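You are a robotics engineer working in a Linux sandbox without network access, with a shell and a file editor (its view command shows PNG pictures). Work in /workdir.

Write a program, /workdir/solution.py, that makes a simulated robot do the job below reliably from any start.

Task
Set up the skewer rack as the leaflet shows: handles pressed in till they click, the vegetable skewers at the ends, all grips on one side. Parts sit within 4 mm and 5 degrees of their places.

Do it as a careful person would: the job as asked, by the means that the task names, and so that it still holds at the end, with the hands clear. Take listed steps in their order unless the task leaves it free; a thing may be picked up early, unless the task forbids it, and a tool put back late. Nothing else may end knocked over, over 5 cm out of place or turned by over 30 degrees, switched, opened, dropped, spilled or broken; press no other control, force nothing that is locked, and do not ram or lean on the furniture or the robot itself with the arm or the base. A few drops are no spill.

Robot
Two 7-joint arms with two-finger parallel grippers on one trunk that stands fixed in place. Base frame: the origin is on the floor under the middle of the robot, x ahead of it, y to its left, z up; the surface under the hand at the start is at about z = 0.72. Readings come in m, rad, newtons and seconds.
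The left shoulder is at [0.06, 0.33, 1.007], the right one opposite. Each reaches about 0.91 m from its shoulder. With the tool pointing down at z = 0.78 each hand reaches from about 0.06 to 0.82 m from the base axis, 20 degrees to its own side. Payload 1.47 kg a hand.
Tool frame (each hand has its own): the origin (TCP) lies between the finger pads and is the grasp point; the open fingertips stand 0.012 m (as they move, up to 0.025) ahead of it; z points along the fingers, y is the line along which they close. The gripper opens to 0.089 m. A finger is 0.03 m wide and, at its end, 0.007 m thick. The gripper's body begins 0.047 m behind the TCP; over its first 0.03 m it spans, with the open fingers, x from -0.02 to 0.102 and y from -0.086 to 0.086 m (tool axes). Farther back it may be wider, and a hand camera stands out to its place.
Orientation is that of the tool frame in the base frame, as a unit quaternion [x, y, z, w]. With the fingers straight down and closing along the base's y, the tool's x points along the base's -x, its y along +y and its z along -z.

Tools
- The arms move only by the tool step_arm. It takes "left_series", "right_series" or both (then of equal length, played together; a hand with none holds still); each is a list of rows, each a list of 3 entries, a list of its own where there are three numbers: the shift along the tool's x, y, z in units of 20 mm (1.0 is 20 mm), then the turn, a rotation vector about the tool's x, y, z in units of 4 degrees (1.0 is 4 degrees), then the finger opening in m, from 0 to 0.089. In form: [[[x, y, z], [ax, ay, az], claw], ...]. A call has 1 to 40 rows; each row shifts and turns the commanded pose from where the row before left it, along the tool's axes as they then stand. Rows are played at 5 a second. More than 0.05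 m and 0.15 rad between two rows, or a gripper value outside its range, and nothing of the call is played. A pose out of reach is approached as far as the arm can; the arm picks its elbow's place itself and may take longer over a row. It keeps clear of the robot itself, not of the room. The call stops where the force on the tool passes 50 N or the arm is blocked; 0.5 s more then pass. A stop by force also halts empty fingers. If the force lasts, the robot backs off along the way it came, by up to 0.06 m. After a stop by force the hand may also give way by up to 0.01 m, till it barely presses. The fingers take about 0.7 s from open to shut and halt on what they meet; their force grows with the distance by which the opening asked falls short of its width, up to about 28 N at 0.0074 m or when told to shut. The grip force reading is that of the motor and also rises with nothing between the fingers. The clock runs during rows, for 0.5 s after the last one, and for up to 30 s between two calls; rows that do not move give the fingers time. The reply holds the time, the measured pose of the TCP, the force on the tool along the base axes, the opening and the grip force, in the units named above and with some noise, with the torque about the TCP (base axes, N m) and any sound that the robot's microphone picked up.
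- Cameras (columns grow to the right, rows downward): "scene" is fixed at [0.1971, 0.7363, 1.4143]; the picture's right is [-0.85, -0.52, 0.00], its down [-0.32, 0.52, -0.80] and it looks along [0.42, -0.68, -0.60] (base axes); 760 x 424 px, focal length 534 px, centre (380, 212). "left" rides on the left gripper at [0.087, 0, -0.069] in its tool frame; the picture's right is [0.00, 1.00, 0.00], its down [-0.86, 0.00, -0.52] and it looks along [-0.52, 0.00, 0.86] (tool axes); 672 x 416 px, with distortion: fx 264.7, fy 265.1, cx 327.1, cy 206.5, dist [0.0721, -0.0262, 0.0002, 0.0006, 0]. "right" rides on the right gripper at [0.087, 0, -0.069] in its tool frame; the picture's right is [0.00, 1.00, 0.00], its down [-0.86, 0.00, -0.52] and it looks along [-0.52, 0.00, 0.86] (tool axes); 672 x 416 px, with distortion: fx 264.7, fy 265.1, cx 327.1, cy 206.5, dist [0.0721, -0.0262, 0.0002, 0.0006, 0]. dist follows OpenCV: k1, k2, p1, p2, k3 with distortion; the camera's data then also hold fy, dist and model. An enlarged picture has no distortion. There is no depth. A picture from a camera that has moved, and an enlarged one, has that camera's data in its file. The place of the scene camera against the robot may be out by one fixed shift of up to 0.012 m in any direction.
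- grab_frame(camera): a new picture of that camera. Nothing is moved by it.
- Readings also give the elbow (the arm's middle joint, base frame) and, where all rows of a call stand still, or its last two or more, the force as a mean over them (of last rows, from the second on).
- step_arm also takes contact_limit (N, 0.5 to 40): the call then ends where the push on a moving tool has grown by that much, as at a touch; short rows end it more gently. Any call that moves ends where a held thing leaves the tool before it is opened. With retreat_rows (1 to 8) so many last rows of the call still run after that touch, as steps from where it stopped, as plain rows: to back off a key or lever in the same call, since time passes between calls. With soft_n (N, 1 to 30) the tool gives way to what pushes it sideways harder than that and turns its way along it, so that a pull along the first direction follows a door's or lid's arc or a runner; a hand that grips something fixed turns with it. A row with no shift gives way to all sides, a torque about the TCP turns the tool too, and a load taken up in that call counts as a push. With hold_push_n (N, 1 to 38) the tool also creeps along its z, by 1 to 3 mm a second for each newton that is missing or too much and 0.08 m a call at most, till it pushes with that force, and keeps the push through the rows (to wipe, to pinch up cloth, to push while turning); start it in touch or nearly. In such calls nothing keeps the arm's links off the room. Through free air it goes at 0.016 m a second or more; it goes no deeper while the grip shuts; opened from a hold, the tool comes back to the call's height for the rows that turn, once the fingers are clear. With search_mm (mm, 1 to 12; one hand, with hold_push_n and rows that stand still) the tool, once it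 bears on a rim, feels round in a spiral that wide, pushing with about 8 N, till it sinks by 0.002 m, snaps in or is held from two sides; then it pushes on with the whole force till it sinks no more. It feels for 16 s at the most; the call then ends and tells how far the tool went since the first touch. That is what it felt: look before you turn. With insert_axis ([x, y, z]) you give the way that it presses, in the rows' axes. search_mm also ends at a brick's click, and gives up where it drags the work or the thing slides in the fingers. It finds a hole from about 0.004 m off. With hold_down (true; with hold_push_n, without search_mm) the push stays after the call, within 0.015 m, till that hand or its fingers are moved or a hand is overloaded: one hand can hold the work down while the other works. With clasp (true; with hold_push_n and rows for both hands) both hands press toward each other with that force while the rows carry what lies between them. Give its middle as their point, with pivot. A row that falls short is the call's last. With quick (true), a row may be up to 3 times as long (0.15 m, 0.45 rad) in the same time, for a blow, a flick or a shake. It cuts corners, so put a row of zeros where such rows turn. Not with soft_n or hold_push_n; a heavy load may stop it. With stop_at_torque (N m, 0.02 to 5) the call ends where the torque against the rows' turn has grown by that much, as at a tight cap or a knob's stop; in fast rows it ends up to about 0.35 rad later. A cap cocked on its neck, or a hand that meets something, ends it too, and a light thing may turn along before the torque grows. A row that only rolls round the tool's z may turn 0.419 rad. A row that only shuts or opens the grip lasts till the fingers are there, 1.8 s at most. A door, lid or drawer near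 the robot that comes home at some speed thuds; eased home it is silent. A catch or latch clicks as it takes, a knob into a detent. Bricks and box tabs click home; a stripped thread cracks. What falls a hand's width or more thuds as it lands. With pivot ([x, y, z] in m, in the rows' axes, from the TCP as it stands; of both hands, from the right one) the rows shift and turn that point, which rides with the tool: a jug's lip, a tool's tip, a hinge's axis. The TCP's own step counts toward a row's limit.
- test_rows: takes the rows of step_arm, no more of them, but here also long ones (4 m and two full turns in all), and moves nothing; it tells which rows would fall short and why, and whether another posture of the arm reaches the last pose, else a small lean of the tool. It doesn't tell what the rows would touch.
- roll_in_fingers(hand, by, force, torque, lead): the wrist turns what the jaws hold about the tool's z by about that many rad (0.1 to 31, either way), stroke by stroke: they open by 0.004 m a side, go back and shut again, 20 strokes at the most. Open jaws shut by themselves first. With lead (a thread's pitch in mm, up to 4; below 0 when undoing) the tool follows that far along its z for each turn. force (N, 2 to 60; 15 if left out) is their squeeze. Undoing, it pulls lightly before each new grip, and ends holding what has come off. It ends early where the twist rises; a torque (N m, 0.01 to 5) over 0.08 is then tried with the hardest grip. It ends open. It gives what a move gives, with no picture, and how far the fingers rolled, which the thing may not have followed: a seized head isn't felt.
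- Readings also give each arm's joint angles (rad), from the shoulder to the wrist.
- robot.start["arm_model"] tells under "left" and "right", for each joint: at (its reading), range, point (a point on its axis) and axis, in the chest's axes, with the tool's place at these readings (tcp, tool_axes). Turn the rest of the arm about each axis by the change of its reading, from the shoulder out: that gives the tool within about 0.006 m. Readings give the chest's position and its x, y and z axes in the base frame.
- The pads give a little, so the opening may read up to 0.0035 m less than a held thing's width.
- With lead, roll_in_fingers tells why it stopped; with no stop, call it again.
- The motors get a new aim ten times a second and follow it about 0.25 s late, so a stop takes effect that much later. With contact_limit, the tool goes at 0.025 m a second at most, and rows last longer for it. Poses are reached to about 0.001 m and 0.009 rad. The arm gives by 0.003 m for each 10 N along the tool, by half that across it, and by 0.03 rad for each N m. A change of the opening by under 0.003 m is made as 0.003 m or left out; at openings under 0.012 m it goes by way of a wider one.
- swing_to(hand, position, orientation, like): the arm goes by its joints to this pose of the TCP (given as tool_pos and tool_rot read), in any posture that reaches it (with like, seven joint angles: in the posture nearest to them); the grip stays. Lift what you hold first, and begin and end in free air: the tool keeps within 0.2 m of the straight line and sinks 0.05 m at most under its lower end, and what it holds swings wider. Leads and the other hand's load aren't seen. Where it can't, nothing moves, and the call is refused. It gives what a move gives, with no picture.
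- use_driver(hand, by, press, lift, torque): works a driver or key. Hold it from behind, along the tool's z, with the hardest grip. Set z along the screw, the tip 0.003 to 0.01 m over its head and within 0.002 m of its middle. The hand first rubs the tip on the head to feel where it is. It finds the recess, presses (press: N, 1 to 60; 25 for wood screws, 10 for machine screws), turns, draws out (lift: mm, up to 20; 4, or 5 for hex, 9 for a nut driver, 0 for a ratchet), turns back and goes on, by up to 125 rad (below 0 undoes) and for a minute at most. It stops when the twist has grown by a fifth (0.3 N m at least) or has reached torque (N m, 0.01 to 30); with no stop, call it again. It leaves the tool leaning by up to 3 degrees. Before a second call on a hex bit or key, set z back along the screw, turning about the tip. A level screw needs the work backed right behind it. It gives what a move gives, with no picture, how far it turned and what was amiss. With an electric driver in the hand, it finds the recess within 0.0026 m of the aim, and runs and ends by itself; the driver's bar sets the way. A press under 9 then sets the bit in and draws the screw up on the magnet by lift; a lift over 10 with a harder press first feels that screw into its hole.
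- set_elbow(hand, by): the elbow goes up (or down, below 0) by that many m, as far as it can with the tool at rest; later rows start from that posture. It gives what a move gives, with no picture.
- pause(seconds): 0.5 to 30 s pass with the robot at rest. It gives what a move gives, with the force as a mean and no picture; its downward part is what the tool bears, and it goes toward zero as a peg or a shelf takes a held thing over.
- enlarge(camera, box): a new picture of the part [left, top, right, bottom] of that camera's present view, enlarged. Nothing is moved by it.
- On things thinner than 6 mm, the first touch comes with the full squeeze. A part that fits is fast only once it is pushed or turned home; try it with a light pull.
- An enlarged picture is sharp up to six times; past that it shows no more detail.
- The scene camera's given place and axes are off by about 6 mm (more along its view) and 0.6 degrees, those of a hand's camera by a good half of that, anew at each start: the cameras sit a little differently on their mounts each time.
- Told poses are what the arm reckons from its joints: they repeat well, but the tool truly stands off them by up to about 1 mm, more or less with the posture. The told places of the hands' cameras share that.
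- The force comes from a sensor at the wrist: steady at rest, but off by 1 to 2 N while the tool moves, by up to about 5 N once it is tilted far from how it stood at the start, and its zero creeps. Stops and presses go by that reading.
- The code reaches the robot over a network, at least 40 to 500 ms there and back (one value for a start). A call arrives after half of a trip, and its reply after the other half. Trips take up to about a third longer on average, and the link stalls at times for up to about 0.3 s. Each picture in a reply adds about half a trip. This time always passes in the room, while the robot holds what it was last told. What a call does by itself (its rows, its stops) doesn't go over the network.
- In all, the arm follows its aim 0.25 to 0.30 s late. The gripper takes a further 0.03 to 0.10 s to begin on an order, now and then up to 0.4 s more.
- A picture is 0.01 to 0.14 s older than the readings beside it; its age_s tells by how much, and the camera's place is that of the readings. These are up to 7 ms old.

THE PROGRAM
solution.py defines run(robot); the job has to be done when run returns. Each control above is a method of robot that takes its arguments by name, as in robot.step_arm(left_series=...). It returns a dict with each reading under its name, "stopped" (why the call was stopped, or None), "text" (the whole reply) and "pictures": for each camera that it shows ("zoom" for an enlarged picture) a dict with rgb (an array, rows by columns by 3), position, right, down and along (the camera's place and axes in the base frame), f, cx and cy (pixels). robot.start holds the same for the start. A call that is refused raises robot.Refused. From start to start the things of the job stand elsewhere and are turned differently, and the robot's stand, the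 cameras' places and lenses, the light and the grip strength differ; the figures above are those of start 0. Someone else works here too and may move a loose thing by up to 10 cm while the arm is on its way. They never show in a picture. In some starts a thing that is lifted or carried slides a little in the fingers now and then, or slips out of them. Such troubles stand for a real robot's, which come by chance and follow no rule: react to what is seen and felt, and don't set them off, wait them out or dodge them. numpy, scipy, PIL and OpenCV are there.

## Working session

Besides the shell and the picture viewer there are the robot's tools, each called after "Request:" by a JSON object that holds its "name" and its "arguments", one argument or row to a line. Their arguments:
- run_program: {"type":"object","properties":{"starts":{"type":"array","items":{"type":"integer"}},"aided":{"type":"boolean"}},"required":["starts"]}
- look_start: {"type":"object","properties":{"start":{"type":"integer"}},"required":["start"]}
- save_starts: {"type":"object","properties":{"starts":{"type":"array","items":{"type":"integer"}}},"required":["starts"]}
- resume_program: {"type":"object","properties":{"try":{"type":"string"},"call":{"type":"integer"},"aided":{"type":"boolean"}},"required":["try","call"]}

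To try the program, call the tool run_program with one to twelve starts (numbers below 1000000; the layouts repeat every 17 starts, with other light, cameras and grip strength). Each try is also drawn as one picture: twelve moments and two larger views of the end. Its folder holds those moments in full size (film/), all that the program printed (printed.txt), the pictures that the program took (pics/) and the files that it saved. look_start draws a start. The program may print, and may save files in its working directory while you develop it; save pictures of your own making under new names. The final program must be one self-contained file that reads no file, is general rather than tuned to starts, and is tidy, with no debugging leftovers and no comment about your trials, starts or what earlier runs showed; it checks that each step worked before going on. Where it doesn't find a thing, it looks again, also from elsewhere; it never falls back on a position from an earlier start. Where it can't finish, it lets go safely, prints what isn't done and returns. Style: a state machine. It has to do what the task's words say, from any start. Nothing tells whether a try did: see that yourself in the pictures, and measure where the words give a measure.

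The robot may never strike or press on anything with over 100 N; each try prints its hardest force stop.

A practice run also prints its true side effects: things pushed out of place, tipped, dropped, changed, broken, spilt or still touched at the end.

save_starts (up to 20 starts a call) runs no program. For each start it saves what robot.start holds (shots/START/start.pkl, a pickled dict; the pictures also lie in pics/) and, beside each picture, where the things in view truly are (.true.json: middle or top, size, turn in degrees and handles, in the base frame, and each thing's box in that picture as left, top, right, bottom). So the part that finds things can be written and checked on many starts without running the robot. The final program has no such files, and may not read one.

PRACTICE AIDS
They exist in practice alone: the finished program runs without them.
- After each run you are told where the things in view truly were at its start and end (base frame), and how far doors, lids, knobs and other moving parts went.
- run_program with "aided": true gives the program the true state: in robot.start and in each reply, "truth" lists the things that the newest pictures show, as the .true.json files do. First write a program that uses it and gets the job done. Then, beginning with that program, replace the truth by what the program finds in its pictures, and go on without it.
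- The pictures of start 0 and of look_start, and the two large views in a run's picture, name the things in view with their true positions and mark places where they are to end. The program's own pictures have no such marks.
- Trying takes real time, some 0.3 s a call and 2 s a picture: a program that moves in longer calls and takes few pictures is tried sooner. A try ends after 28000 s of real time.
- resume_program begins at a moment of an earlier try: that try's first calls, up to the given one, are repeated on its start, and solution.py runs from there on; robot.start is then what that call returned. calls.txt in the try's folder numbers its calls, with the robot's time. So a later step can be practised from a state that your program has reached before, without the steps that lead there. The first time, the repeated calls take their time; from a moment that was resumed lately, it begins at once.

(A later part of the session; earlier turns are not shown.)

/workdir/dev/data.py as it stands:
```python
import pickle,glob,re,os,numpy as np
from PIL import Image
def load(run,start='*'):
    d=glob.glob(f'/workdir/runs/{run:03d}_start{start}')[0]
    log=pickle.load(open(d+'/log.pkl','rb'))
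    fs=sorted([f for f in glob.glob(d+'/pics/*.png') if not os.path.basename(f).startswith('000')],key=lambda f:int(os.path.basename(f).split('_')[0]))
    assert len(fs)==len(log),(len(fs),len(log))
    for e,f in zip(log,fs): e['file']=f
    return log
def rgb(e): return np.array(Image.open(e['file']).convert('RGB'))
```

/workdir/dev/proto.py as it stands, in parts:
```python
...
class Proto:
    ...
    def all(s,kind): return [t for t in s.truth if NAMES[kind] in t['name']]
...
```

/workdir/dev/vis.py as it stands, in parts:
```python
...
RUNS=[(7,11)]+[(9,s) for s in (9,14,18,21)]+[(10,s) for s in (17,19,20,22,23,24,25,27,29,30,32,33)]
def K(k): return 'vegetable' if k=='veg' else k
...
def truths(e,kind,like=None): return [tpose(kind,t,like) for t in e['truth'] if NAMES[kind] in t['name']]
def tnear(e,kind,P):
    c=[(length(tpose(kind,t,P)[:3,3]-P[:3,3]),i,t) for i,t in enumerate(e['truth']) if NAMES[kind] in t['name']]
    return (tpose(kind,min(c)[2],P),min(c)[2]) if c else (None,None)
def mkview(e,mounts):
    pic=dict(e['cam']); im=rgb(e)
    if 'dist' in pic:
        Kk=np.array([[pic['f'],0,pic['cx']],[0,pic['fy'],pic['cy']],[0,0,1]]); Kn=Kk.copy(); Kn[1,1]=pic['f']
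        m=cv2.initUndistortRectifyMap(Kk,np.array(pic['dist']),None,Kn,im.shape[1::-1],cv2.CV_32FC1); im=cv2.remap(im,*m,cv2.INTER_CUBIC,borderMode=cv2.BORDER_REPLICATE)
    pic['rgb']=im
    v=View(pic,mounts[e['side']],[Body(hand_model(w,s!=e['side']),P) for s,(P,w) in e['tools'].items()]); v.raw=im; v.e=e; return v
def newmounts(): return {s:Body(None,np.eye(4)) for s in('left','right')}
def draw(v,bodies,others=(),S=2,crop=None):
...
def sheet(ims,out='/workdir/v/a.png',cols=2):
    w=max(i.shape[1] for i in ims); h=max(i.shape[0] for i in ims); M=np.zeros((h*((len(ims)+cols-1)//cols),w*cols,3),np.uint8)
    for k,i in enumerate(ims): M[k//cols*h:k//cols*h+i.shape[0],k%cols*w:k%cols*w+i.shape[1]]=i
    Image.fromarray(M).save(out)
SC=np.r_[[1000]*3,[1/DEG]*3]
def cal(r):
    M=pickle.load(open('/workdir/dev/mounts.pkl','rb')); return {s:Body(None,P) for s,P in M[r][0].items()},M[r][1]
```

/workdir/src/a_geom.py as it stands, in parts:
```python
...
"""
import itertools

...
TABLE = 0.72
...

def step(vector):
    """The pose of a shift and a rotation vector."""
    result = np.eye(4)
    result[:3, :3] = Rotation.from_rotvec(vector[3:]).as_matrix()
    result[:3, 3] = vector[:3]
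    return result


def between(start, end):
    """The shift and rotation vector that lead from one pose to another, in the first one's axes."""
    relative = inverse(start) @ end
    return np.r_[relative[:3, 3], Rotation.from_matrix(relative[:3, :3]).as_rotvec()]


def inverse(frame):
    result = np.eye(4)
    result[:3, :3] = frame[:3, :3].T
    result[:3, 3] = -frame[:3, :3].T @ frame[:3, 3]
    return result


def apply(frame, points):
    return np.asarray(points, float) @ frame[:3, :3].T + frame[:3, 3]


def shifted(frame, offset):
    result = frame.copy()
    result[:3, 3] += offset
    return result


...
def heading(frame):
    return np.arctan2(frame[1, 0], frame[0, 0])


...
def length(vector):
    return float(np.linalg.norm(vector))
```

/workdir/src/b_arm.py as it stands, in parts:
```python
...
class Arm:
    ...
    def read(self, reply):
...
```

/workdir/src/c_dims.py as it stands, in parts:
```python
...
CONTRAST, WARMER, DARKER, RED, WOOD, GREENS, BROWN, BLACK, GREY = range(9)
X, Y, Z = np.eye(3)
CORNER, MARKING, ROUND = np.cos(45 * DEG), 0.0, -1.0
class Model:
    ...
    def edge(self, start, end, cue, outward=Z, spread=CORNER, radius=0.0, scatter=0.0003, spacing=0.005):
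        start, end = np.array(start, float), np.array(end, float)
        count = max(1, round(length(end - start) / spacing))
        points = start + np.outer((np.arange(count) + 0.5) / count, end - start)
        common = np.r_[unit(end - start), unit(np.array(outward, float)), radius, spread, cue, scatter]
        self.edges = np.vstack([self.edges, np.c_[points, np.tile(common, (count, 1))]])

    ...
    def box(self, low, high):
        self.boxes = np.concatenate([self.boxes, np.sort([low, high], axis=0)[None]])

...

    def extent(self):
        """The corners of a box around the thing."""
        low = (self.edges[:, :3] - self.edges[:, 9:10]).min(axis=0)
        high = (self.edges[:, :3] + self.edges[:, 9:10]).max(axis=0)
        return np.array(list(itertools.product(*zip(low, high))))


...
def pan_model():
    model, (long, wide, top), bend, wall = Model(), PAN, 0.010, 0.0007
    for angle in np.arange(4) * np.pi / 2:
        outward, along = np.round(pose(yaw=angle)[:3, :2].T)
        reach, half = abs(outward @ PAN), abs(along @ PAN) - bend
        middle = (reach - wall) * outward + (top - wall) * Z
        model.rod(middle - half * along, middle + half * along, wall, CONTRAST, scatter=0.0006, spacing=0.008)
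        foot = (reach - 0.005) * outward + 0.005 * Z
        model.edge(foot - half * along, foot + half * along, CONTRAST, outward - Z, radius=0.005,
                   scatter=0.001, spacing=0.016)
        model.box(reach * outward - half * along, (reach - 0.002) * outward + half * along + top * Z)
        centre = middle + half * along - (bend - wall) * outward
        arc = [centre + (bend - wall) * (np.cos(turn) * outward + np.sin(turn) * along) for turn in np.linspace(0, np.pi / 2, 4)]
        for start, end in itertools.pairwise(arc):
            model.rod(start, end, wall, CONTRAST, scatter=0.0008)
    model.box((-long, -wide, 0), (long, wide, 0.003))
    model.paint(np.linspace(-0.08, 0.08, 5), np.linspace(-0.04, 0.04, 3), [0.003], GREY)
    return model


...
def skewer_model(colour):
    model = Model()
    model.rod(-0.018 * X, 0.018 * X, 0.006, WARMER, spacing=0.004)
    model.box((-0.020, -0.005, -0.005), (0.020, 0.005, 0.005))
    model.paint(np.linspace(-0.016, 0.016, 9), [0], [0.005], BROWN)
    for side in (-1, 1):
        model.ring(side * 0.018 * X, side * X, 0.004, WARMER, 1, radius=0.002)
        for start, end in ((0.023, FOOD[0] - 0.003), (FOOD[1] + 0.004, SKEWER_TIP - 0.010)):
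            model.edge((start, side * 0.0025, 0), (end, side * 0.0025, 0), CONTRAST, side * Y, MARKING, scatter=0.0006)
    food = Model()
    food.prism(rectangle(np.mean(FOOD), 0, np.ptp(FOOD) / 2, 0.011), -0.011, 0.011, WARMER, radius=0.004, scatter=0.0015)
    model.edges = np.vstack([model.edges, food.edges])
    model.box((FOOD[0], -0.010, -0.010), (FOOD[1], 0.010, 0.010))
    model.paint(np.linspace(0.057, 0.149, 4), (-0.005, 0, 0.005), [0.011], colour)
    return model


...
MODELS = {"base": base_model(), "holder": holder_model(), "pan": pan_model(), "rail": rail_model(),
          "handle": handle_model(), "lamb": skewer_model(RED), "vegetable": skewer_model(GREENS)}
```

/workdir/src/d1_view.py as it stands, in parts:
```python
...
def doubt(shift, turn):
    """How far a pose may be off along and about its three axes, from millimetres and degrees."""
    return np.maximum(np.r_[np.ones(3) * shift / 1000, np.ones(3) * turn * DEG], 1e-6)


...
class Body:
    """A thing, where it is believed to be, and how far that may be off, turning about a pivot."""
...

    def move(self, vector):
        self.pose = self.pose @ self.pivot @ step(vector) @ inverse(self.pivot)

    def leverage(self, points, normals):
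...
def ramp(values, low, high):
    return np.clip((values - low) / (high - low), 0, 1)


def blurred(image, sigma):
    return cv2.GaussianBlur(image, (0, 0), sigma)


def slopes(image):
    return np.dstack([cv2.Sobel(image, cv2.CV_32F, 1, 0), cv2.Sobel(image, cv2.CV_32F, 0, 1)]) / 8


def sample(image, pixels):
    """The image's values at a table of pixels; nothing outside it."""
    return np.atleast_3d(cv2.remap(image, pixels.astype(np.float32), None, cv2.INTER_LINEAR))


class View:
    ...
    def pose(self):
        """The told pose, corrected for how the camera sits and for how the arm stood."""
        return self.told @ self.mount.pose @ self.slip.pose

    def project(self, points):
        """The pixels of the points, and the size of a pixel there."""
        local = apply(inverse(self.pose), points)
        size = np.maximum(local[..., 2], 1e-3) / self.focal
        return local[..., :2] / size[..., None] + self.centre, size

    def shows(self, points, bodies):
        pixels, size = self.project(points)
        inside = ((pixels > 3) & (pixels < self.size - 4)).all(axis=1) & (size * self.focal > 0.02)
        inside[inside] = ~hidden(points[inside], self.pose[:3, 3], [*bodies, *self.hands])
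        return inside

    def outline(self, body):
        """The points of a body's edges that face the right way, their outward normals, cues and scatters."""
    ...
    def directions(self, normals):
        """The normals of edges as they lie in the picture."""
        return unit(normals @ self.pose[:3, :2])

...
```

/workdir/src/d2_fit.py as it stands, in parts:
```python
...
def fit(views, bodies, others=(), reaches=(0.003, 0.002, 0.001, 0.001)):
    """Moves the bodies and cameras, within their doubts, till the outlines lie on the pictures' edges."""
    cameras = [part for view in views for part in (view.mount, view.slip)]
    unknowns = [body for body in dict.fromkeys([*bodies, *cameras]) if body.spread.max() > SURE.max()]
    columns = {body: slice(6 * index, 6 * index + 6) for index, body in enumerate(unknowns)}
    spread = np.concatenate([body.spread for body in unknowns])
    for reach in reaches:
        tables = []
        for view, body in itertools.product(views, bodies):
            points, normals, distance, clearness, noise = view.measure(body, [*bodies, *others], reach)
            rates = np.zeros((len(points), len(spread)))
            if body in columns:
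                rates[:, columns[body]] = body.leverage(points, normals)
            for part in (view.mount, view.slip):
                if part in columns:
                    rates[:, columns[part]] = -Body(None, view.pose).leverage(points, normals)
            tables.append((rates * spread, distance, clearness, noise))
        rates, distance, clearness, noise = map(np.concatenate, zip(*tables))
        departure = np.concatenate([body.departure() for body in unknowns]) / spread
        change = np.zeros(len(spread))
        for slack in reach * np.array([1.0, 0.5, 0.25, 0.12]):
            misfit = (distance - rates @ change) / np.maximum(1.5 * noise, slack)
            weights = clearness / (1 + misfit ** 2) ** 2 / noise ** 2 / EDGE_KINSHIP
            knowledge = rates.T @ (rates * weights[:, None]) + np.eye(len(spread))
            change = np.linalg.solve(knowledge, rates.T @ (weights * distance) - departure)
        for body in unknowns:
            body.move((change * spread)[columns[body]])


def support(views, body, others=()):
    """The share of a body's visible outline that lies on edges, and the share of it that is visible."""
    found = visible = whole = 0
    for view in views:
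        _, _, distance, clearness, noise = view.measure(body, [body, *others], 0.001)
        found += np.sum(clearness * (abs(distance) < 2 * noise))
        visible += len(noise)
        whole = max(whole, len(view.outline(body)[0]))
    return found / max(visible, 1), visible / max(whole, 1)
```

```bash
cd /workdir && python - <<'E'
s=open('src/a_geom.py').read()
old=s[s.index("def step(vector):"):s.index("def between")]
new='''def step(vector):
    """The pose of a shift and a rotation vector, or the poses of a table of them."""
    result = np.tile(np.eye(4), vector.shape[:-1] + (1, 1))
    result[..., :3, :3] = Rotation.from_rotvec(vector[..., 3:]).as_matrix()
    result[..., :3, 3] = vector[..., :3]
    return result


'''
open('src/a_geom.py','w').write(s.replace(old,new))
s=open('src/c_dims.py').read()
s=s.replace("X, Y, Z = np.eye(3)",'''COLOURS = {RED: ((-14, 16), (0.22, 2), (0.12, 2)),     # hue, saturation, brightness
           WOOD: ((25, 64), (0.2, 2), (0.25, 2)),
           GREENS: ((60, 115), (0.35, 2), (0.12, 2)),
           BROWN: ((15, 32), (0.27, 2), (0.1, 0.78)),
           BLACK: ((-360, 360), (-1, 0.22), (-1, 0.45)),
           GREY: ((-360, 360), (-1, 0.2), (0.25, 2))}
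X, Y, Z = np.eye(3)''')
open('src/c_dims.py','w').write(s)
s=open('src/d1_view.py').read()
s=s.replace('''    def move(self, vector):
        self.pose = self.pose @ self.pivot @ step(vector) @ inverse(self.pivot)
''','''    def moved(self, vector):
        return self.pose @ self.pivot @ step(vector) @ inverse(self.pivot)
''')
s+='''
    def evidence(self, cue, blur):
        """A map of where a cue shows: an edge's direction, doubled if its sign is unknown, or a colour."""
        if (cue, blur) not in self.cache:
            if blur:
                found = blurred(self.evidence(cue, 0), blur) * (max(1, blur / 1.5) if cue < RED else 1)
            elif cue in COLOURS:
                hsv = cv2.cvtColor(self.rgb, cv2.COLOR_RGB2HSV)
                hsv[..., 0] = (hsv[..., 0] + 180) % 360 - 180
                (low, high), soft = np.array(COLOURS[cue], np.float32).T, np.array([4, 0.07, 0.07], np.float32)
                found = np.dstack([ramp(np.minimum(hsv - low, high - hsv) / soft, -1, 1).min(axis=2)] * 2)
            else:
                warmer, darker = np.moveaxis(-self.slopes.view(np.complex64), 2, 0)
                found = [warmer ** 2 + darker ** 2, warmer, darker][cue]
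                found = found / (abs(found) + [0.02 ** 2, 0.02, 0.02][cue])
                found = np.dstack([found.real, found.imag])
            self.cache[cue, blur] = found
        return self.cache[cue, blur]

    def likeness(self, body, bodies, frames, blur, count=120):
        """For each of the frames near a body's pose, how well the picture shows its edges and colours there.

        Also gives the share of the outline that is in sight.
        """
        points, normals, cues, _ = self.outline(body)
        shown = np.flatnonzero(self.shows(points, bodies) if bodies else np.ones(len(points)))
        share = len(shown) / len(points)
        shown = shown[np.linspace(0, len(shown) - 1, min(count, len(shown))).astype(int)]
        direction = self.directions(normals[shown]) @ (1, 1j)
        direction = np.where(cues[shown] == CONTRAST, direction ** 2, direction) / max(len(shown), 1)
        patches = apply(body.pose, body.model.patches[:, :3])
        seen = self.shows(patches, [other for other in bodies if other is not body]) if bodies else slice(None)
        colours = body.model.patches[seen, 3].astype(int)
        balance = 0.4 * min(1, len(colours) / 4)
        weights = np.r_[direction * (1 - balance), np.full(len(colours), balance / max(len(colours), 1))]
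        cues, points = np.r_[cues[shown], colours], apply(inverse(body.pose), np.vstack([points[shown], patches[seen]]))
        local = (inverse(self.pose) @ frames)[:, :3].astype(np.float32) @ np.c_[points, np.ones(len(points))].T.astype(np.float32)
        pixels = np.moveaxis(self.focal * local[:, :2] / np.maximum(local[:, 2:], 1e-3), 1, 2) + self.centre.astype(np.float32)
        blur = np.clip(2.0 ** np.round(np.log2(blur / self.project(body.corners().mean(axis=0))[1])), 1, 16)
        scores = np.zeros(len(frames))
        for cue in np.unique(cues):
            values, weight = sample(self.evidence(cue, blur), pixels[:, cues == cue]), weights[cues == cue]
            size = abs(weight)
            scores += np.minimum(values[..., 0] * (weight.real / size) + values[..., 1] * (weight.imag / size), 1) @ size
        return scores, share
'''
open('src/d1_view.py','w').write(s)
s=open('src/d2_fit.py').read()
s=s.replace("body.move((change * spread)[columns[body]])","body.pose = body.moved((change * spread)[columns[body]])")
s=s[:s.index("def support")]
s+='''def likeness(views, body, others, frames, blur):
    """How well the pictures together show a body at each of the frames, and how much of it they show."""
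    scores, shares = zip(*(view.likeness(body, [body, *others], frames, blur) for view in views))
    return np.array(shares) @ np.array(scores) / max(sum(shares), 1e-9), max(shares)


def support(views, body, others=()):
    """How well the pictures bear out a body's pose; nothing if they show too little of it."""
    scores, share = likeness(views, body, others, body.pose[None], 0.0005)
    return scores[0] * ramp(share, 0.05, 0.15)


def home_in(views, body, others=()):
    """Tries poses all over a body's doubt, then ever closer around the best, and moves it to the very best."""
    random = np.random.default_rng(0)
    lever = np.linalg.norm(np.cross(body.model.extent()[:, None] - body.pivot[:3, 3], np.eye(3)), axis=2).max(axis=0)
    moves = np.vstack([np.zeros(6), random.normal(size=(1200, 6)) * body.spread])
    for blur in (0.003, 0.002, 0.001, 0.0007):
        scores = likeness(views, body, others, body.moved(moves), blur)[0] - 0.004 * np.sum((moves / body.spread) ** 2, axis=1)
        best = moves[np.argsort(-scores)[:30]]
        jitter = np.minimum(body.spread, blur / np.r_[1.5, 1.5, 1.5, lever])
        moves = np.vstack([best, np.repeat(best, 20, axis=0) + random.normal(size=(600, 6)) * jitter])
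    body.pose = body.moved(best[0])


def sweep(view, model, attitude, centre, radius, turns, count):
    """The places and headings around a centre at which a picture best shows a thing, best first."""
    corners = apply(attitude, model.extent())
    middle = corners.mean(axis=0) * (1, 1, 0)
    line = np.arange(-radius, radius, 0.006)
    offsets = np.array([(x, y, 0, 0, 0, 0) for x in line for y in line if np.hypot(x, y) < radius])
    offsets = offsets[view.shows(offsets[:, :3] + (*centre[:2], TABLE), [])]
    found = []
    for yaw in np.arange(*turns, 0.009 / np.linalg.norm((corners - middle)[:, :2], axis=1).max()) if len(offsets) else ():
        body = Body(model, pose(*centre[:2], TABLE, yaw) @ shifted(attitude, -middle))
        frames = step(offsets) @ body.pose
        scores = view.likeness(body, [], frames, 0.005, count=60)[0]
        found += [(scores[index], offsets[index], frames[index]) for index in np.argsort(-scores)[:8 * count]]
    best = []
    for _, offset, frame in sorted(found, key=lambda entry: -entry[0]):
        if len(best) < count and all(length(offset - other) > 0.02 for other, _ in best):
            best.append((offset, frame))
    return [frame for _, frame in best]
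'''
open('src/d2_fit.py','w').write(s)
E
cd dev && cat > s1.py <<'E'
# wide search in the survey views
from vis import *
kind=sys.argv[1]; ATT={'base':pose(),'holder':pose(),'pan':pose(),'lamb':pose(z=.017),'vegetable':pose(z=.017)}[kind]
views={'base':(0,2),'holder':(3,4),'pan':(3,4),'lamb':(1,),'vegetable':(1,)}[kind]
for r in RUNS:
    L=load(*r); m,B=cal(r); s=''; t0=time.time()
    if kind=='base': m=newmounts()
    for i in views:
        e=L[i]; v=mkview(e,m); tg=[(0.62,-0.10),(0.62,-0.32),(0.60,0.12),(0.64,0.36),(0.80,0.33)][i]
        C=sweep(v,MODELS[kind],ATT,np.array(tg),0.27,(0,np.pi if kind in('base','pan') else 2*np.pi),{'lamb':6,'vegetable':4}.get(kind,3)); s+=' | '
        for P in C:
            b=Body(MODELS[kind],P,doubt((5,5,0),(0,0,3))); 
            if kind=='base': v.slip=Body(None,np.eye(4),doubt((3,3,8),.4))
            home_in([v],b); fit([v],[b],reaches=(.005,.003,.002,.001) if kind=='base' else (.002,.001))
            T=[min([Q@pose(yaw=a) for a in((0,np.pi) if kind in('base','pan') else (0,))],key=lambda Q:abs(between(Q,b.pose)[5])) for ee in L[:5] for Q in truths(ee,kind)]
            d=min((between(Q,b.pose)*SC for Q in T),key=lambda d:length(d))
            s+='%.2f%s '%(support([v],b),'(%.1f,%.1f,%.1f)'%tuple(d[[0,1,5]]) if length(d)<12 else '')
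    print(r[1],s,'%.1fs'%(time.time()-t0))
E
for k in base holder pan; do python s1.py $k; done
```

```text
11  | 0.71(2.7,1.6,-0.4) 0.57 0.50  | 0.81(-3.9,0.9,-0.4) 0.62 0.35  2.5s
9  | 0.79(1.2,0.8,-0.4) 0.58 0.79  | 0.77(-5.5,2.1,-0.3) 0.77(5.3,1.0,-0.3) 0.32  2.3s
14  | 0.77(-2.2,-3.8,-0.6) 0.59 0.53  | 0.79(-0.2,1.0,0.2) 0.63 0.60  2.4s
18  | 0.85(3.1,3.1,-0.3) 0.51 0.61  | 0.86(-0.2,6.9,-0.5) 0.87(9.8,2.8,-0.1) 0.46  2.3s
21  | 0.86(-0.7,-0.3,-0.7) 0.22 0.63  | 0.84(-6.7,-1.0,-0.6) 0.65 0.74  2.3s
17  | 0.82(0.3,-1.2,0.5) 0.61 0.71  | 0.81(-2.8,-1.2,0.1) 0.59 0.81(-9.9,5.9,-0.2)  2.3s
19  | 0.77(-0.1,0.1,0.5) 0.49 0.39  | 0.76(2.3,2.0,0.3) 0.54 0.41  2.3s
20  | 0.81(1.3,-1.8,0.2) 0.53 0.71  | 0.79(0.2,0.2,0.2) 0.58 0.59  2.4s
22  | 0.84(1.4,-1.3,-0.1) 0.69 0.33  | 0.84(3.9,2.0,-0.3) 0.60 0.62  2.3s
23  | 0.75(0.1,0.6,0.3) 0.61 0.47  | 0.78(-7.5,-4.1,0.6) 0.77(2.7,-2.8,0.6) 0.78  2.3s
24  | 0.82(-0.3,5.1,-0.5) 0.70 0.55  | 0.81(1.1,-1.3,0.2) 0.81(11.2,0.3,0.2) 0.62  2.3s
25  | 0.84(1.2,6.7,0.5) 0.69 0.61  | 0.83(-7.4,-5.1,0.3) 0.61 0.83  2.2s
27  | 0.86(0.8,-2.1,-0.2) 0.22 0.54  | 0.85(-2.9,-4.7,0.2) 0.70 0.59  2.3s
29  | 0.75(1.0,-0.7,-0.5) 0.63 0.20  | 0.81(2.4,-8.4,-0.1) 0.58 0.63  2.3s
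30  | 0.15 0.22 0.15  | 0.85(0.8,-2.1,-0.4) 0.63 0.76  2.2s
32  | 0.80(2.1,0.3,-0.4) 0.69 0.55  | 0.75(-1.0,-0.3,-0.1) 0.59 0.60  2.2s
33  | 0.83(5.5,3.7,0.3) 0.33 0.66  | 0.84(-7.1,-2.6,0.4) 0.52 0.84  2.4s
11  | 0.75(-1.6,0.7,-0.3) 0.75(-1.2,0.7,-0.4) 0.58  | 0.70(-2.7,-0.2,-0.3) 0.51 0.56  4.1s
9  | 0.66(-0.3,0.6,0.6) 0.52 0.59(0.0,3.5,1.6)  | 0.64(0.2,1.3,0.3) 0.52 0.39  3.7s
14  | 0.77(0.4,1.1,0.4) 0.77(0.7,1.2,0.3) 0.57(3.6,6.8,4.2)  | 0.46 0.33 0.32  3.7s
18  | 0.73(-0.6,-0.0,-0.4) 0.54 0.56  | 0.45 0.36 0.33  3.5s
21  | 0.67(0.6,1.5,-0.8) 0.52 0.41  | 0.44 0.34 0.33  3.5s
17  | 0.76(1.3,1.1,0.3) 0.60 0.56  | 0.70(0.8,0.7,0.3) 0.48 0.45  3.5s
19  | 0.62(0.0,-2.7,-0.5) 0.52(-6.3,6.3,4.8) 0.41  | 0.37 0.30 0.33  3.7s
20  | 0.69(-0.6,0.4,-0.1) 0.71(0.5,0.1,-0.5) 0.55  | 0.67(-1.3,1.6,-0.1) 0.44 0.49  3.6s
22  | 0.68(0.7,1.3,0.1) 0.44 0.57(-5.1,-0.7,2.6)  | 0.34 0.30 0.25  3.7s
23  | 0.76(1.1,1.3,-0.0) 0.76(1.3,1.2,-0.0) 0.71(-2.5,1.1,0.1)  | 0.52 0.43 0.43  3.5s
24  | 0.69 0.53 0.62  | 0.72(-0.5,1.0,-0.5) 0.62 0.50  3.6s
25  | 0.74(1.0,0.6,0.2) 0.47 0.64(-8.4,0.8,-0.3)  | 0.71(0.4,1.3,0.0) 0.61 0.53  3.7s
27  | 0.78(1.9,1.8,-0.4) 0.61 0.69(-9.2,2.1,-0.1)  | 0.71(2.0,2.4,-0.5) 0.56 0.47  3.8s
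29  | 0.75(1.0,1.5,-0.1) 0.75(0.4,1.4,0.0) 0.59  | 0.67(-0.5,1.7,0.1) 0.66(0.5,1.6,-0.0) 0.49  4.0s
30  | 0.73(0.5,0.8,-0.2) 0.58 0.52  | 0.74(-0.5,0.4,0.0) 0.67 0.47  4.1s
32  | 0.79(1.4,2.7,-0.1) 0.63(-10.8,2.8,-0.2) 0.56  | 0.66 0.66 0.61  4.0s
33  | 0.77(1.3,0.7,-0.6) 0.64 0.60(-9.3,0.8,0.1)  | 0.71(0.9,1.0,-0.4) 0.54 0.45  4.1s
11  | 0.87(0.7,0.4,-0.6) 0.71 0.68  | 0.85(2.0,0.6,-0.3) 0.63 0.64  1.4s
9  | 0.84(0.3,1.0,-0.5) 0.77 0.56  | 0.76 0.82(-0.1,1.7,-0.3) 0.60  1.3s
14  | 0.86(0.5,2.5,0.2) 0.77 0.56  | 0.84(0.8,0.8,0.1) 0.70 0.58  1.2s
18  | 0.85(-0.1,0.3,-0.2) 0.76 0.52  | 0.82(-0.4,0.6,-0.5) 0.76(-11.1,1.4,0.0) 0.56  1.4s
21  | 0.79(2.1,-1.1,0.4) 0.69 0.68(-1.7,8.1,-4.5)  | 0.80(0.9,0.4,0.1) 0.78(0.3,-0.1,-0.7) 0.67  1.4s
17  | 0.87(-0.5,0.5,0.4) 0.79(-2.1,11.7,0.5) 0.77  | 0.82(0.5,1.0,-0.0) 0.61 0.51  1.2s
19  | 0.83(0.2,1.3,0.5) 0.74 0.69  | 0.78(-1.6,0.4,0.1) 0.58 0.57  1.3s
20  | 0.84 0.71 0.51  | 0.78(0.9,2.5,0.4) 0.57 0.69  1.3s
22  | 0.88(1.8,-0.4,0.2) 0.61 0.79  | 0.85(0.8,-0.7,-0.3) 0.75(-11.0,-0.1,-0.2) 0.81(0.9,-0.6,1.9)  1.4s
23  | 0.88(0.3,0.7,0.0) 0.73 0.61  | 0.84(0.1,0.4,0.0) 0.83(-0.3,0.4,-0.3) 0.77(0.3,2.4,1.8)  1.4s
24  | 0.85(-1.0,1.5,0.1) 0.75 0.62  | 0.84(-0.2,1.9,0.2) 0.73 0.68(-1.4,-4.7,4.9)  1.3s
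25  | 0.86(-2.1,2.4,0.5) 0.77 0.60  | 0.79(-1.8,1.2,0.3) 0.58 0.55  1.2s
27  | 0.54 0.51 0.62  | 0.76(-2.4,-0.9,0.6) 0.68 0.56  1.2s
29  | 0.88(-2.8,0.4,-0.4) 0.86 0.68  | 0.84(0.9,1.0,-0.4) 0.57 0.59  1.2s
30  | 0.83(0.2,1.9,0.4) 0.72 0.55  | 0.83(-0.1,2.0,0.2) 0.73 0.54  1.2s
32  | 0.80(1.1,-0.2,0.7) 0.63 0.62  | 0.77(2.1,-0.1,-0.3) 0.58 0.52  1.2s
33  | 0.87(-3.5,1.4,0.6) 0.77 0.62  | 0.84(-2.3,1.9,0.4) 0.83(0.9,2.1,0.4) 0.58  1.2s
```

```bash
cd /workdir/dev && cat > s2.py <<'E'
from vis import *
ims=[]
for r,i,kind in (((10,30),0,'base'),((10,20),3,'pan'),((10,24),3,'holder'),((10,27),3,'pan'),((10,29),3,'pan'),((9,9),4,'pan')):
    L=load(*r); m,B=cal(r); e=L[i]; v=mkview(e,m); tg=[(0.62,-0.10),(0.62,-0.32),(0.60,0.12),(0.64,0.36),(0.80,0.33)][i]
    C=sweep(v,MODELS[kind],pose(),np.array(tg),0.27,(0,np.pi if kind in('base','pan') else 2*np.pi),2); bs=[]
    for P in C:
        b=Body(MODELS[kind],P,doubt((5,5,0),(0,0,3))); home_in([v],b); fit([v],[b],reaches=(.002,.001)); bs.append(b)
        print(r,kind,b.pose[:2,3]*1000,np.degrees(heading(b.pose)).round(1),support([v],b).round(2),[(Q[:2,3]*1000,np.degrees(heading(Q)).round()) for ee in L[:5] for Q in truths(ee,kind)][:1])
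    ims.append(draw(v,bs,S=1.1))
sheet(ims)
E
python s2.py
```

```text
(10, 30) base [ 684.69 -280.43] 98.2 0.16 [(array([519.,  74.]), np.float64(41.0))]
(10, 30) base [ 739.62 -268.93] 101.0 0.22 [(array([519.,  74.]), np.float64(41.0))]
(10, 20) pan [698.82 290.69] 88.4 0.84 [(array([697., 304.]), np.float64(88.0))]
(10, 20) pan [682.45 315.35] 89.2 0.66 [(array([697., 304.]), np.float64(88.0))]
(10, 24) holder [616.03 305.6 ] 99.6 0.69 [(array([624., 306.]), np.float64(-80.0))]
(10, 24) holder [648.26 310.51] -80.4 0.53 [(array([624., 306.]), np.float64(-80.0))]
(10, 27) pan [754.59 392.33] 1.7 0.54 [(array([801., 237.]), np.float64(88.0))]
(10, 27) pan [807.14 393.68] 2.9 0.51 [(array([801., 237.]), np.float64(88.0))]
(10, 29) pan [729.81 298.21] 93.6 0.88 [(array([730., 301.]), np.float64(-86.0))]
(10, 29) pan [720.39 287.73] 93.8 0.86 [(array([730., 301.]), np.float64(-86.0))]
(9, 9) pan [853.89 307.29] 25.4 0.76 [(array([874., 315.]), np.float64(26.0))]
(9, 9) pan [873.16 316.43] 25.7 0.82 [(array([874., 315.]), np.float64(26.0))]
```

View /workdir/v/a.png

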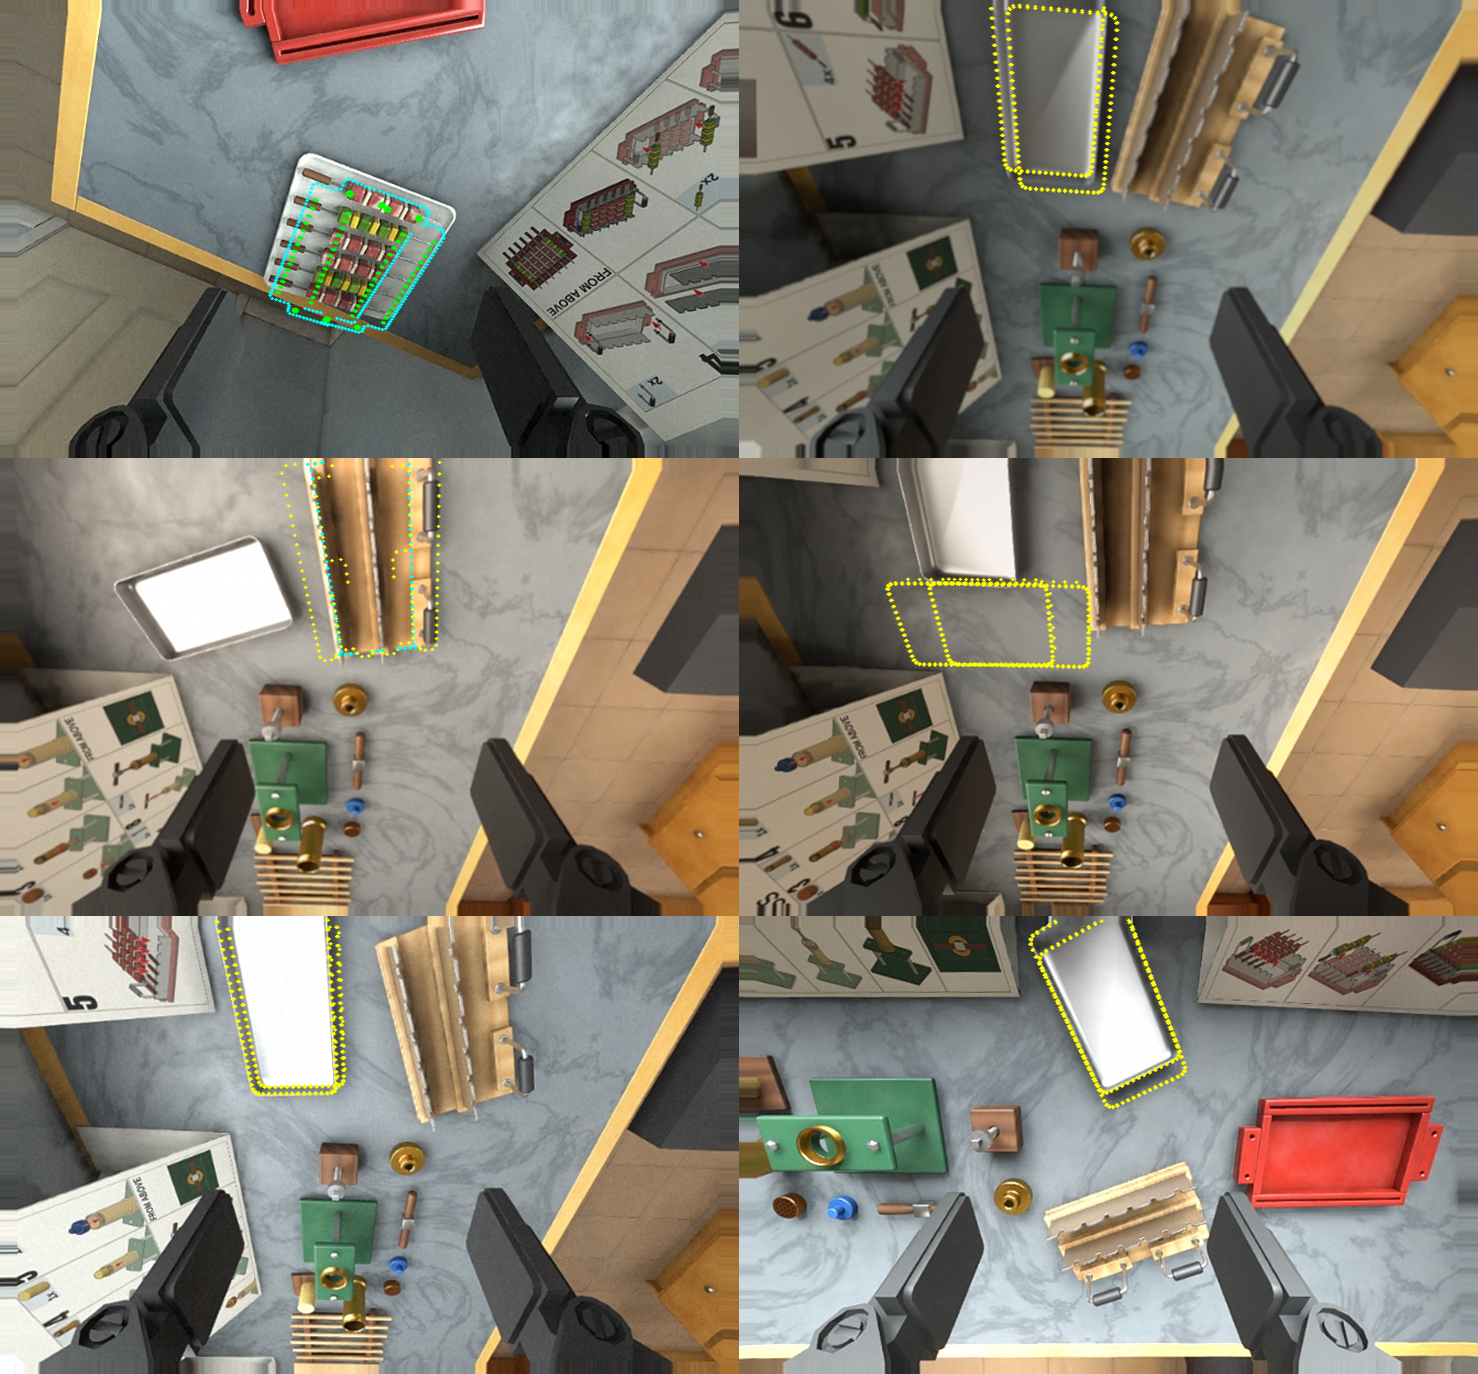

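```bash
cd /workdir && python - <<'E'
s=open('src/c_dims.py').read()
s=s.replace('''    def extent(self):''','''    def include(self, other, frame):
        """Adds another model, shifted and turned by right angles."""
        turn, edges = frame[:3, :3].T, other.edges
        self.edges = np.vstack([self.edges, np.c_[apply(frame, edges[:, :3]), edges[:, 3:6] @ turn, edges[:, 6:9] @ turn, edges[:, 9:]]])
        self.patches = np.vstack([self.patches, np.c_[apply(frame, other.patches[:, :3]), other.patches[:, 3]]])
        self.boxes = np.concatenate([self.boxes, np.sort(apply(frame, other.boxes), axis=1)])
        return self

    def extent(self):''')
s=s.replace('''        model.box(reach * outward - half * along''','''        floor = (reach - 0.007) * outward + 0.003 * Z
        model.edge(floor - half * along, floor + half * along, CONTRAST, outward, MARKING, scatter=0.002, spacing=0.016)
        model.box(reach * outward - half * along''')
s=s.replace("    model.edges = np.vstack([model.edges, food.edges])\n","    model.include(food, pose())\n")
open('src/c_dims.py','w').write(s)
s=open('src/d2_fit.py').read()
old=s[s.index("        found += [(scores[index]"):]
new='''        found += [(scores[index], frames[index]) for index in np.argsort(-scores)[:8 * count]]
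    best = []
    for _, frame in sorted(found, key=lambda entry: -entry[0]):
        if len(best) < count and all(gap(model, frame, other) > 0.025 for other in best):
            best.append(frame)
    return best


def gap(model, first, second):
    """How far the corners of a thing lie apart at most between two of its poses."""
    return np.linalg.norm(apply(first, model.corners) - apply(second, model.corners), axis=1).max()
'''
s=s.replace(old,new).replace("model.extent()","model.corners")
open('src/d2_fit.py','w').write(s)
s=open('src/c_dims.py').read()
s=s.replace("    def extent(self):","    @functools.cached_property\n    def corners(self):"); open('src/c_dims.py','w').write(s)
s=open('src/d1_view.py').read(); open('src/d1_view.py','w').write(s.replace("model.extent()","model.corners"))
s=open('src/a_geom.py').read(); open('src/a_geom.py','w').write(s.replace("import itertools","import functools\nimport itertools"))
E
cd dev && cat > h1.py <<'E'
# hover fit: own camera + side view, from disturbed first guesses
from vis import *
HELD={'rail':doubt((3,.3,3),(.7,3,.3)),'pan':doubt((3,.5,3),(5,3,.7)),'handle':doubt((2.5,.3,2),(4,3,.7)),'lamb':doubt((3,.3,2),(3,3,.7))}; HELD['vegetable']=HELD['lamb']
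def hover(L,i,m,rng,amount):
    e,e2=L[i],L[i+1]; k=K(e['kind']); side,own=mkview(e,m),mkview(e2,m)
    side.slip.spread=doubt(1,.2); own.slip.spread=doubt((.3,.3,.5),.06)
    tool=e['tools'][e['worker']][0]; piv=apply(inverse(e['part']),apply(tool,[0,0,.012]))
    if k in('handle',): piv=np.array([0,0,.068])
    if k in('lamb','vegetable'): piv=np.zeros(3)
    part=Body(MODELS[k],e['part'],HELD[k],piv); part.pose=part.guess=part.moved(amount*np.clip(rng.normal(size=6),-2,2)*HELD[k])
    base=Body(MODELS['base'],e['base']@step(amount*rng.normal(size=6)*doubt((1,1,0),(0,0,.3))),doubt((1.5,1.5,.4),(.1,.1,.5)))
    others=[Body(MODELS[K(kk)],e['base']@q) for kk,q in e['done']]
    V=[side,own]; fit(V,[base],others+[part],reaches=(.004,.002,.001))
    home_in(V,part,others+[base]); fit(V,[base,part],others,reaches=(.0015,.001,.001))
    return V,base,part,others
if __name__=='__main__':
    kinds=sys.argv[1].split(','); R={}; bad=[]
    for r in RUNS:
        L=load(*r); m,B=cal(r); rng=np.random.default_rng(1)
        for i,e in enumerate(L):
            if e['tag']!='spot' or K(e['kind']) not in kinds: continue
            k=K(e['kind']); V,base,part,others=hover(L,i,m,rng,0); rel=inverse(base.pose)@part.pose
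            V2,base2,part2,_=hover(L,i,m,rng,1); rep=between(rel,inverse(base2.pose)@part2.pose)*SC; g=gap(part.model,rel,inverse(base2.pose)@part2.pose)*1e3
            T,t=tnear(L[i+1],k,e['part']); c={'pan':[0,0,.013],'rail':[0,0,.03],'handle':[0,0,.038]}.get(k,[.091,0,0])
            dc=(apply(part.pose,c)-t['centre'])@part.pose[:3,:3]*1e3; db=between(e['base'],base.pose)*SC
            tilt=np.degrees(np.arccos(part.pose[2,2]))
            R.setdefault(k,[]).append(np.r_[dc,tilt-t['tilt'],db[[0,1,2,5]],g,support(V[:1],part,others+[base]),support(V[1:],part,others+[base]),support(V,base,others+[part]),between(e['part'],part.pose)*SC])
            if g>1.2 or length(dc)>2.5: bad.append((r,i,k,dc,round(tilt,1),t['tilt'],rep))
    for k,a in R.items():
        a=np.array(a); print(k,len(a),' dc xyz, dtilt | base xyz yaw | repeat gap | sup side own base | vs nominal')
        for q in (0,10,50,90,100): print('  ',q,np.percentile(a,q,axis=0))
    for b in bad[:14]: print(b)
E
time python h1.py rail,handle,pan
```

```text
pan 16  dc xyz, dtilt | base xyz yaw | repeat gap | sup side own base | vs nominal
   0 [-1.41 -0.96 -1.29 -1.21 -0.35 -1.23 -0.24 -0.45  0.4   0.65  0.68  0.66 -1.71 -2.43 -4.37 -4.81 -0.57 -0.37]
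   10 [-0.66 -0.69 -0.85 -1.07 -0.21 -0.77 -0.14 -0.2   0.43  0.74  0.69  0.7  -0.78 -2.41 -4.05 -4.63 -0.5  -0.18]
   50 [-0.09  0.23  0.22 -0.48  0.09  0.29 -0.04  0.03  0.71  0.8   0.76  0.77  0.57  0.29 -2.85  0.22 -0.15  0.2 ]
   90 [ 1.16  0.8   0.85 -0.16  0.83  0.96  0.01  0.34  1.11  0.83  0.81  0.82  1.68  2.81 -2.21  4.82  0.19  0.33]
   100 [ 1.63  1.14  0.93  0.13  1.38  1.36  0.08  0.36  1.43  0.84  0.85  0.82  2.26  2.9  -2.    4.94  0.57  0.39]
rail 34  dc xyz, dtilt | base xyz yaw | repeat gap | sup side own base | vs nominal
   0 [-3.28 -0.93 -2.84 -0.16 -0.85 -1.17 -0.4  -0.54  0.2   0.64  0.53  0.51 -3.   -0.44 -2.91 -0.43 -1.53 -0.16]
   10 [-1.14 -0.74 -2.04  0.17 -0.54 -0.76 -0.2  -0.3   0.38  0.69  0.66  0.62 -1.67 -0.35 -2.27 -0.34 -0.95 -0.11]
   50 [-0.47  0.04 -1.01  0.52 -0.06  0.27  0.01  0.02  0.97  0.76  0.78  0.68 -0.46 -0.   -1.25  0.08  0.15  0.03]
   90 [0.43 0.89 0.06 1.04 0.66 0.86 0.13 0.3  3.09 0.82 0.83 0.74 0.84 0.33 0.08 0.29 0.9  0.12]
   100 [1.07 1.11 0.72 1.43 1.22 1.21 0.19 0.37 3.4  0.86 0.87 0.79 1.86 0.43 0.62 0.34 1.36 0.19]
handle 34  dc xyz, dtilt | base xyz yaw | repeat gap | sup side own base | vs nominal
   0 [-1.43 -0.97 -1.65 -0.61 -0.29 -1.27 -0.15 -0.45  0.35  0.41  0.51  0.43 -1.7  -6.89 -0.56 -5.77 -0.48 -0.22]
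   10 [-0.56 -0.35 -0.86 -0.48 -0.15 -0.47 -0.08 -0.29  0.52  0.44  0.55  0.53 -1.02 -1.22 -0.31 -0.96 -0.19 -0.17]
   50 [ 0.06  0.28  0.03  0.13  0.2   0.46  0.02 -0.01  0.79  0.52  0.76  0.63 -0.01  0.38  0.34  0.32  0.06  0.13]
   90 [0.8  0.62 0.54 0.81 0.93 1.19 0.1  0.27 2.24 0.61 0.83 0.69 0.93 1.11 1.25 0.82 0.5  0.28]
   100 [1.26 1.14 1.44 1.06 1.14 1.76 0.17 0.51 3.08 0.67 0.86 0.75 1.21 1.99 1.54 1.67 1.15 0.53]
((9, 9), 27, 'rail', array([-3.28,  0.32, -2.01]), np.float64(0.9), 0, array([ 0.07, -0.11, -1.09, -0.36, -0.42, -0.01]))
((9, 14), 15, 'pan', array([ 1.53,  1.14, -1.17]), np.float64(3.8), 5, array([-0.04, -0.04, -0.47, -0.01, -0.5 , -0.15]))
((9, 14), 21, 'rail', array([-0.6 , -0.35, -1.89]), np.float64(1.6), 1, array([-0.66, -0.33,  0.91, -0.07,  0.85, -0.04]))
((9, 14), 27, 'rail', array([-0.7 , -0.32, -1.29]), np.float64(1.9), 1, array([-0.02, -1.05,  0.18, -1.35,  0.3 ,  0.02]))
((9, 14), 39, 'handle', array([0.5 , 0.28, 0.69]), np.float64(0.7), 0, array([ 0.03, -0.14, -0.22, -0.06,  0.78,  0.36]))
((9, 18), 19, 'rail', array([-0.47, -0.13, -1.66]), np.float64(0.6), 0, array([ 0.69, -0.82,  1.13, -0.42, -0.84, -0.25]))
((9, 21), 23, 'rail', array([-0.76, -0.11,  0.1 ]), np.float64(0.4), 0, array([ 0.3 ,  0.07, -0.26,  0.5 , -0.54, -0.12]))
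((10, 17), 27, 'rail', array([-0.58, -0.09, -2.84]), np.float64(0.4), 0, array([-0.03, -0.32,  0.02, -0.43, -0.03, -0.04]))
((10, 17), 39, 'handle', array([ 0.93, -0.04,  0.27]), np.float64(0.9), 1, array([-0.83,  0.15, -0.6 ,  0.11,  1.63,  0.26]))
((10, 19), 19, 'rail', array([ 0.3 ,  0.17, -1.03]), np.float64(0.6), 0, array([ 2.12, -0.06,  0.09,  0.03, -0.16,  0.01]))
((10, 19), 31, 'handle', array([ 0.6 , -0.01,  0.41]), np.float64(0.6), 0, array([ 0.01, -0.62, -0.69, -0.19,  0.18,  0.9 ]))
((10, 19), 37, 'handle', array([0.94, 0.41, 0.55]), np.float64(0.5), 0, array([ 0.36,  0.55, -0.77,  0.42,  0.12,  0.48]))
((10, 20), 19, 'rail', array([-0.22,  1.  , -0.2 ]), np.float64(0.4), 0, array([-0.56, -0.74, -1.45, -0.69,  0.66, -0.14]))
((10, 20), 25, 'rail', array([0.12, 1.03, 0.38]), np.float64(0.7), 0, array([-1.52, -0.81, -1.52, -1.07, -0.02, -0.04]))
real	0m33.478s
user	0m32.984s
sys	0m0.825s
```

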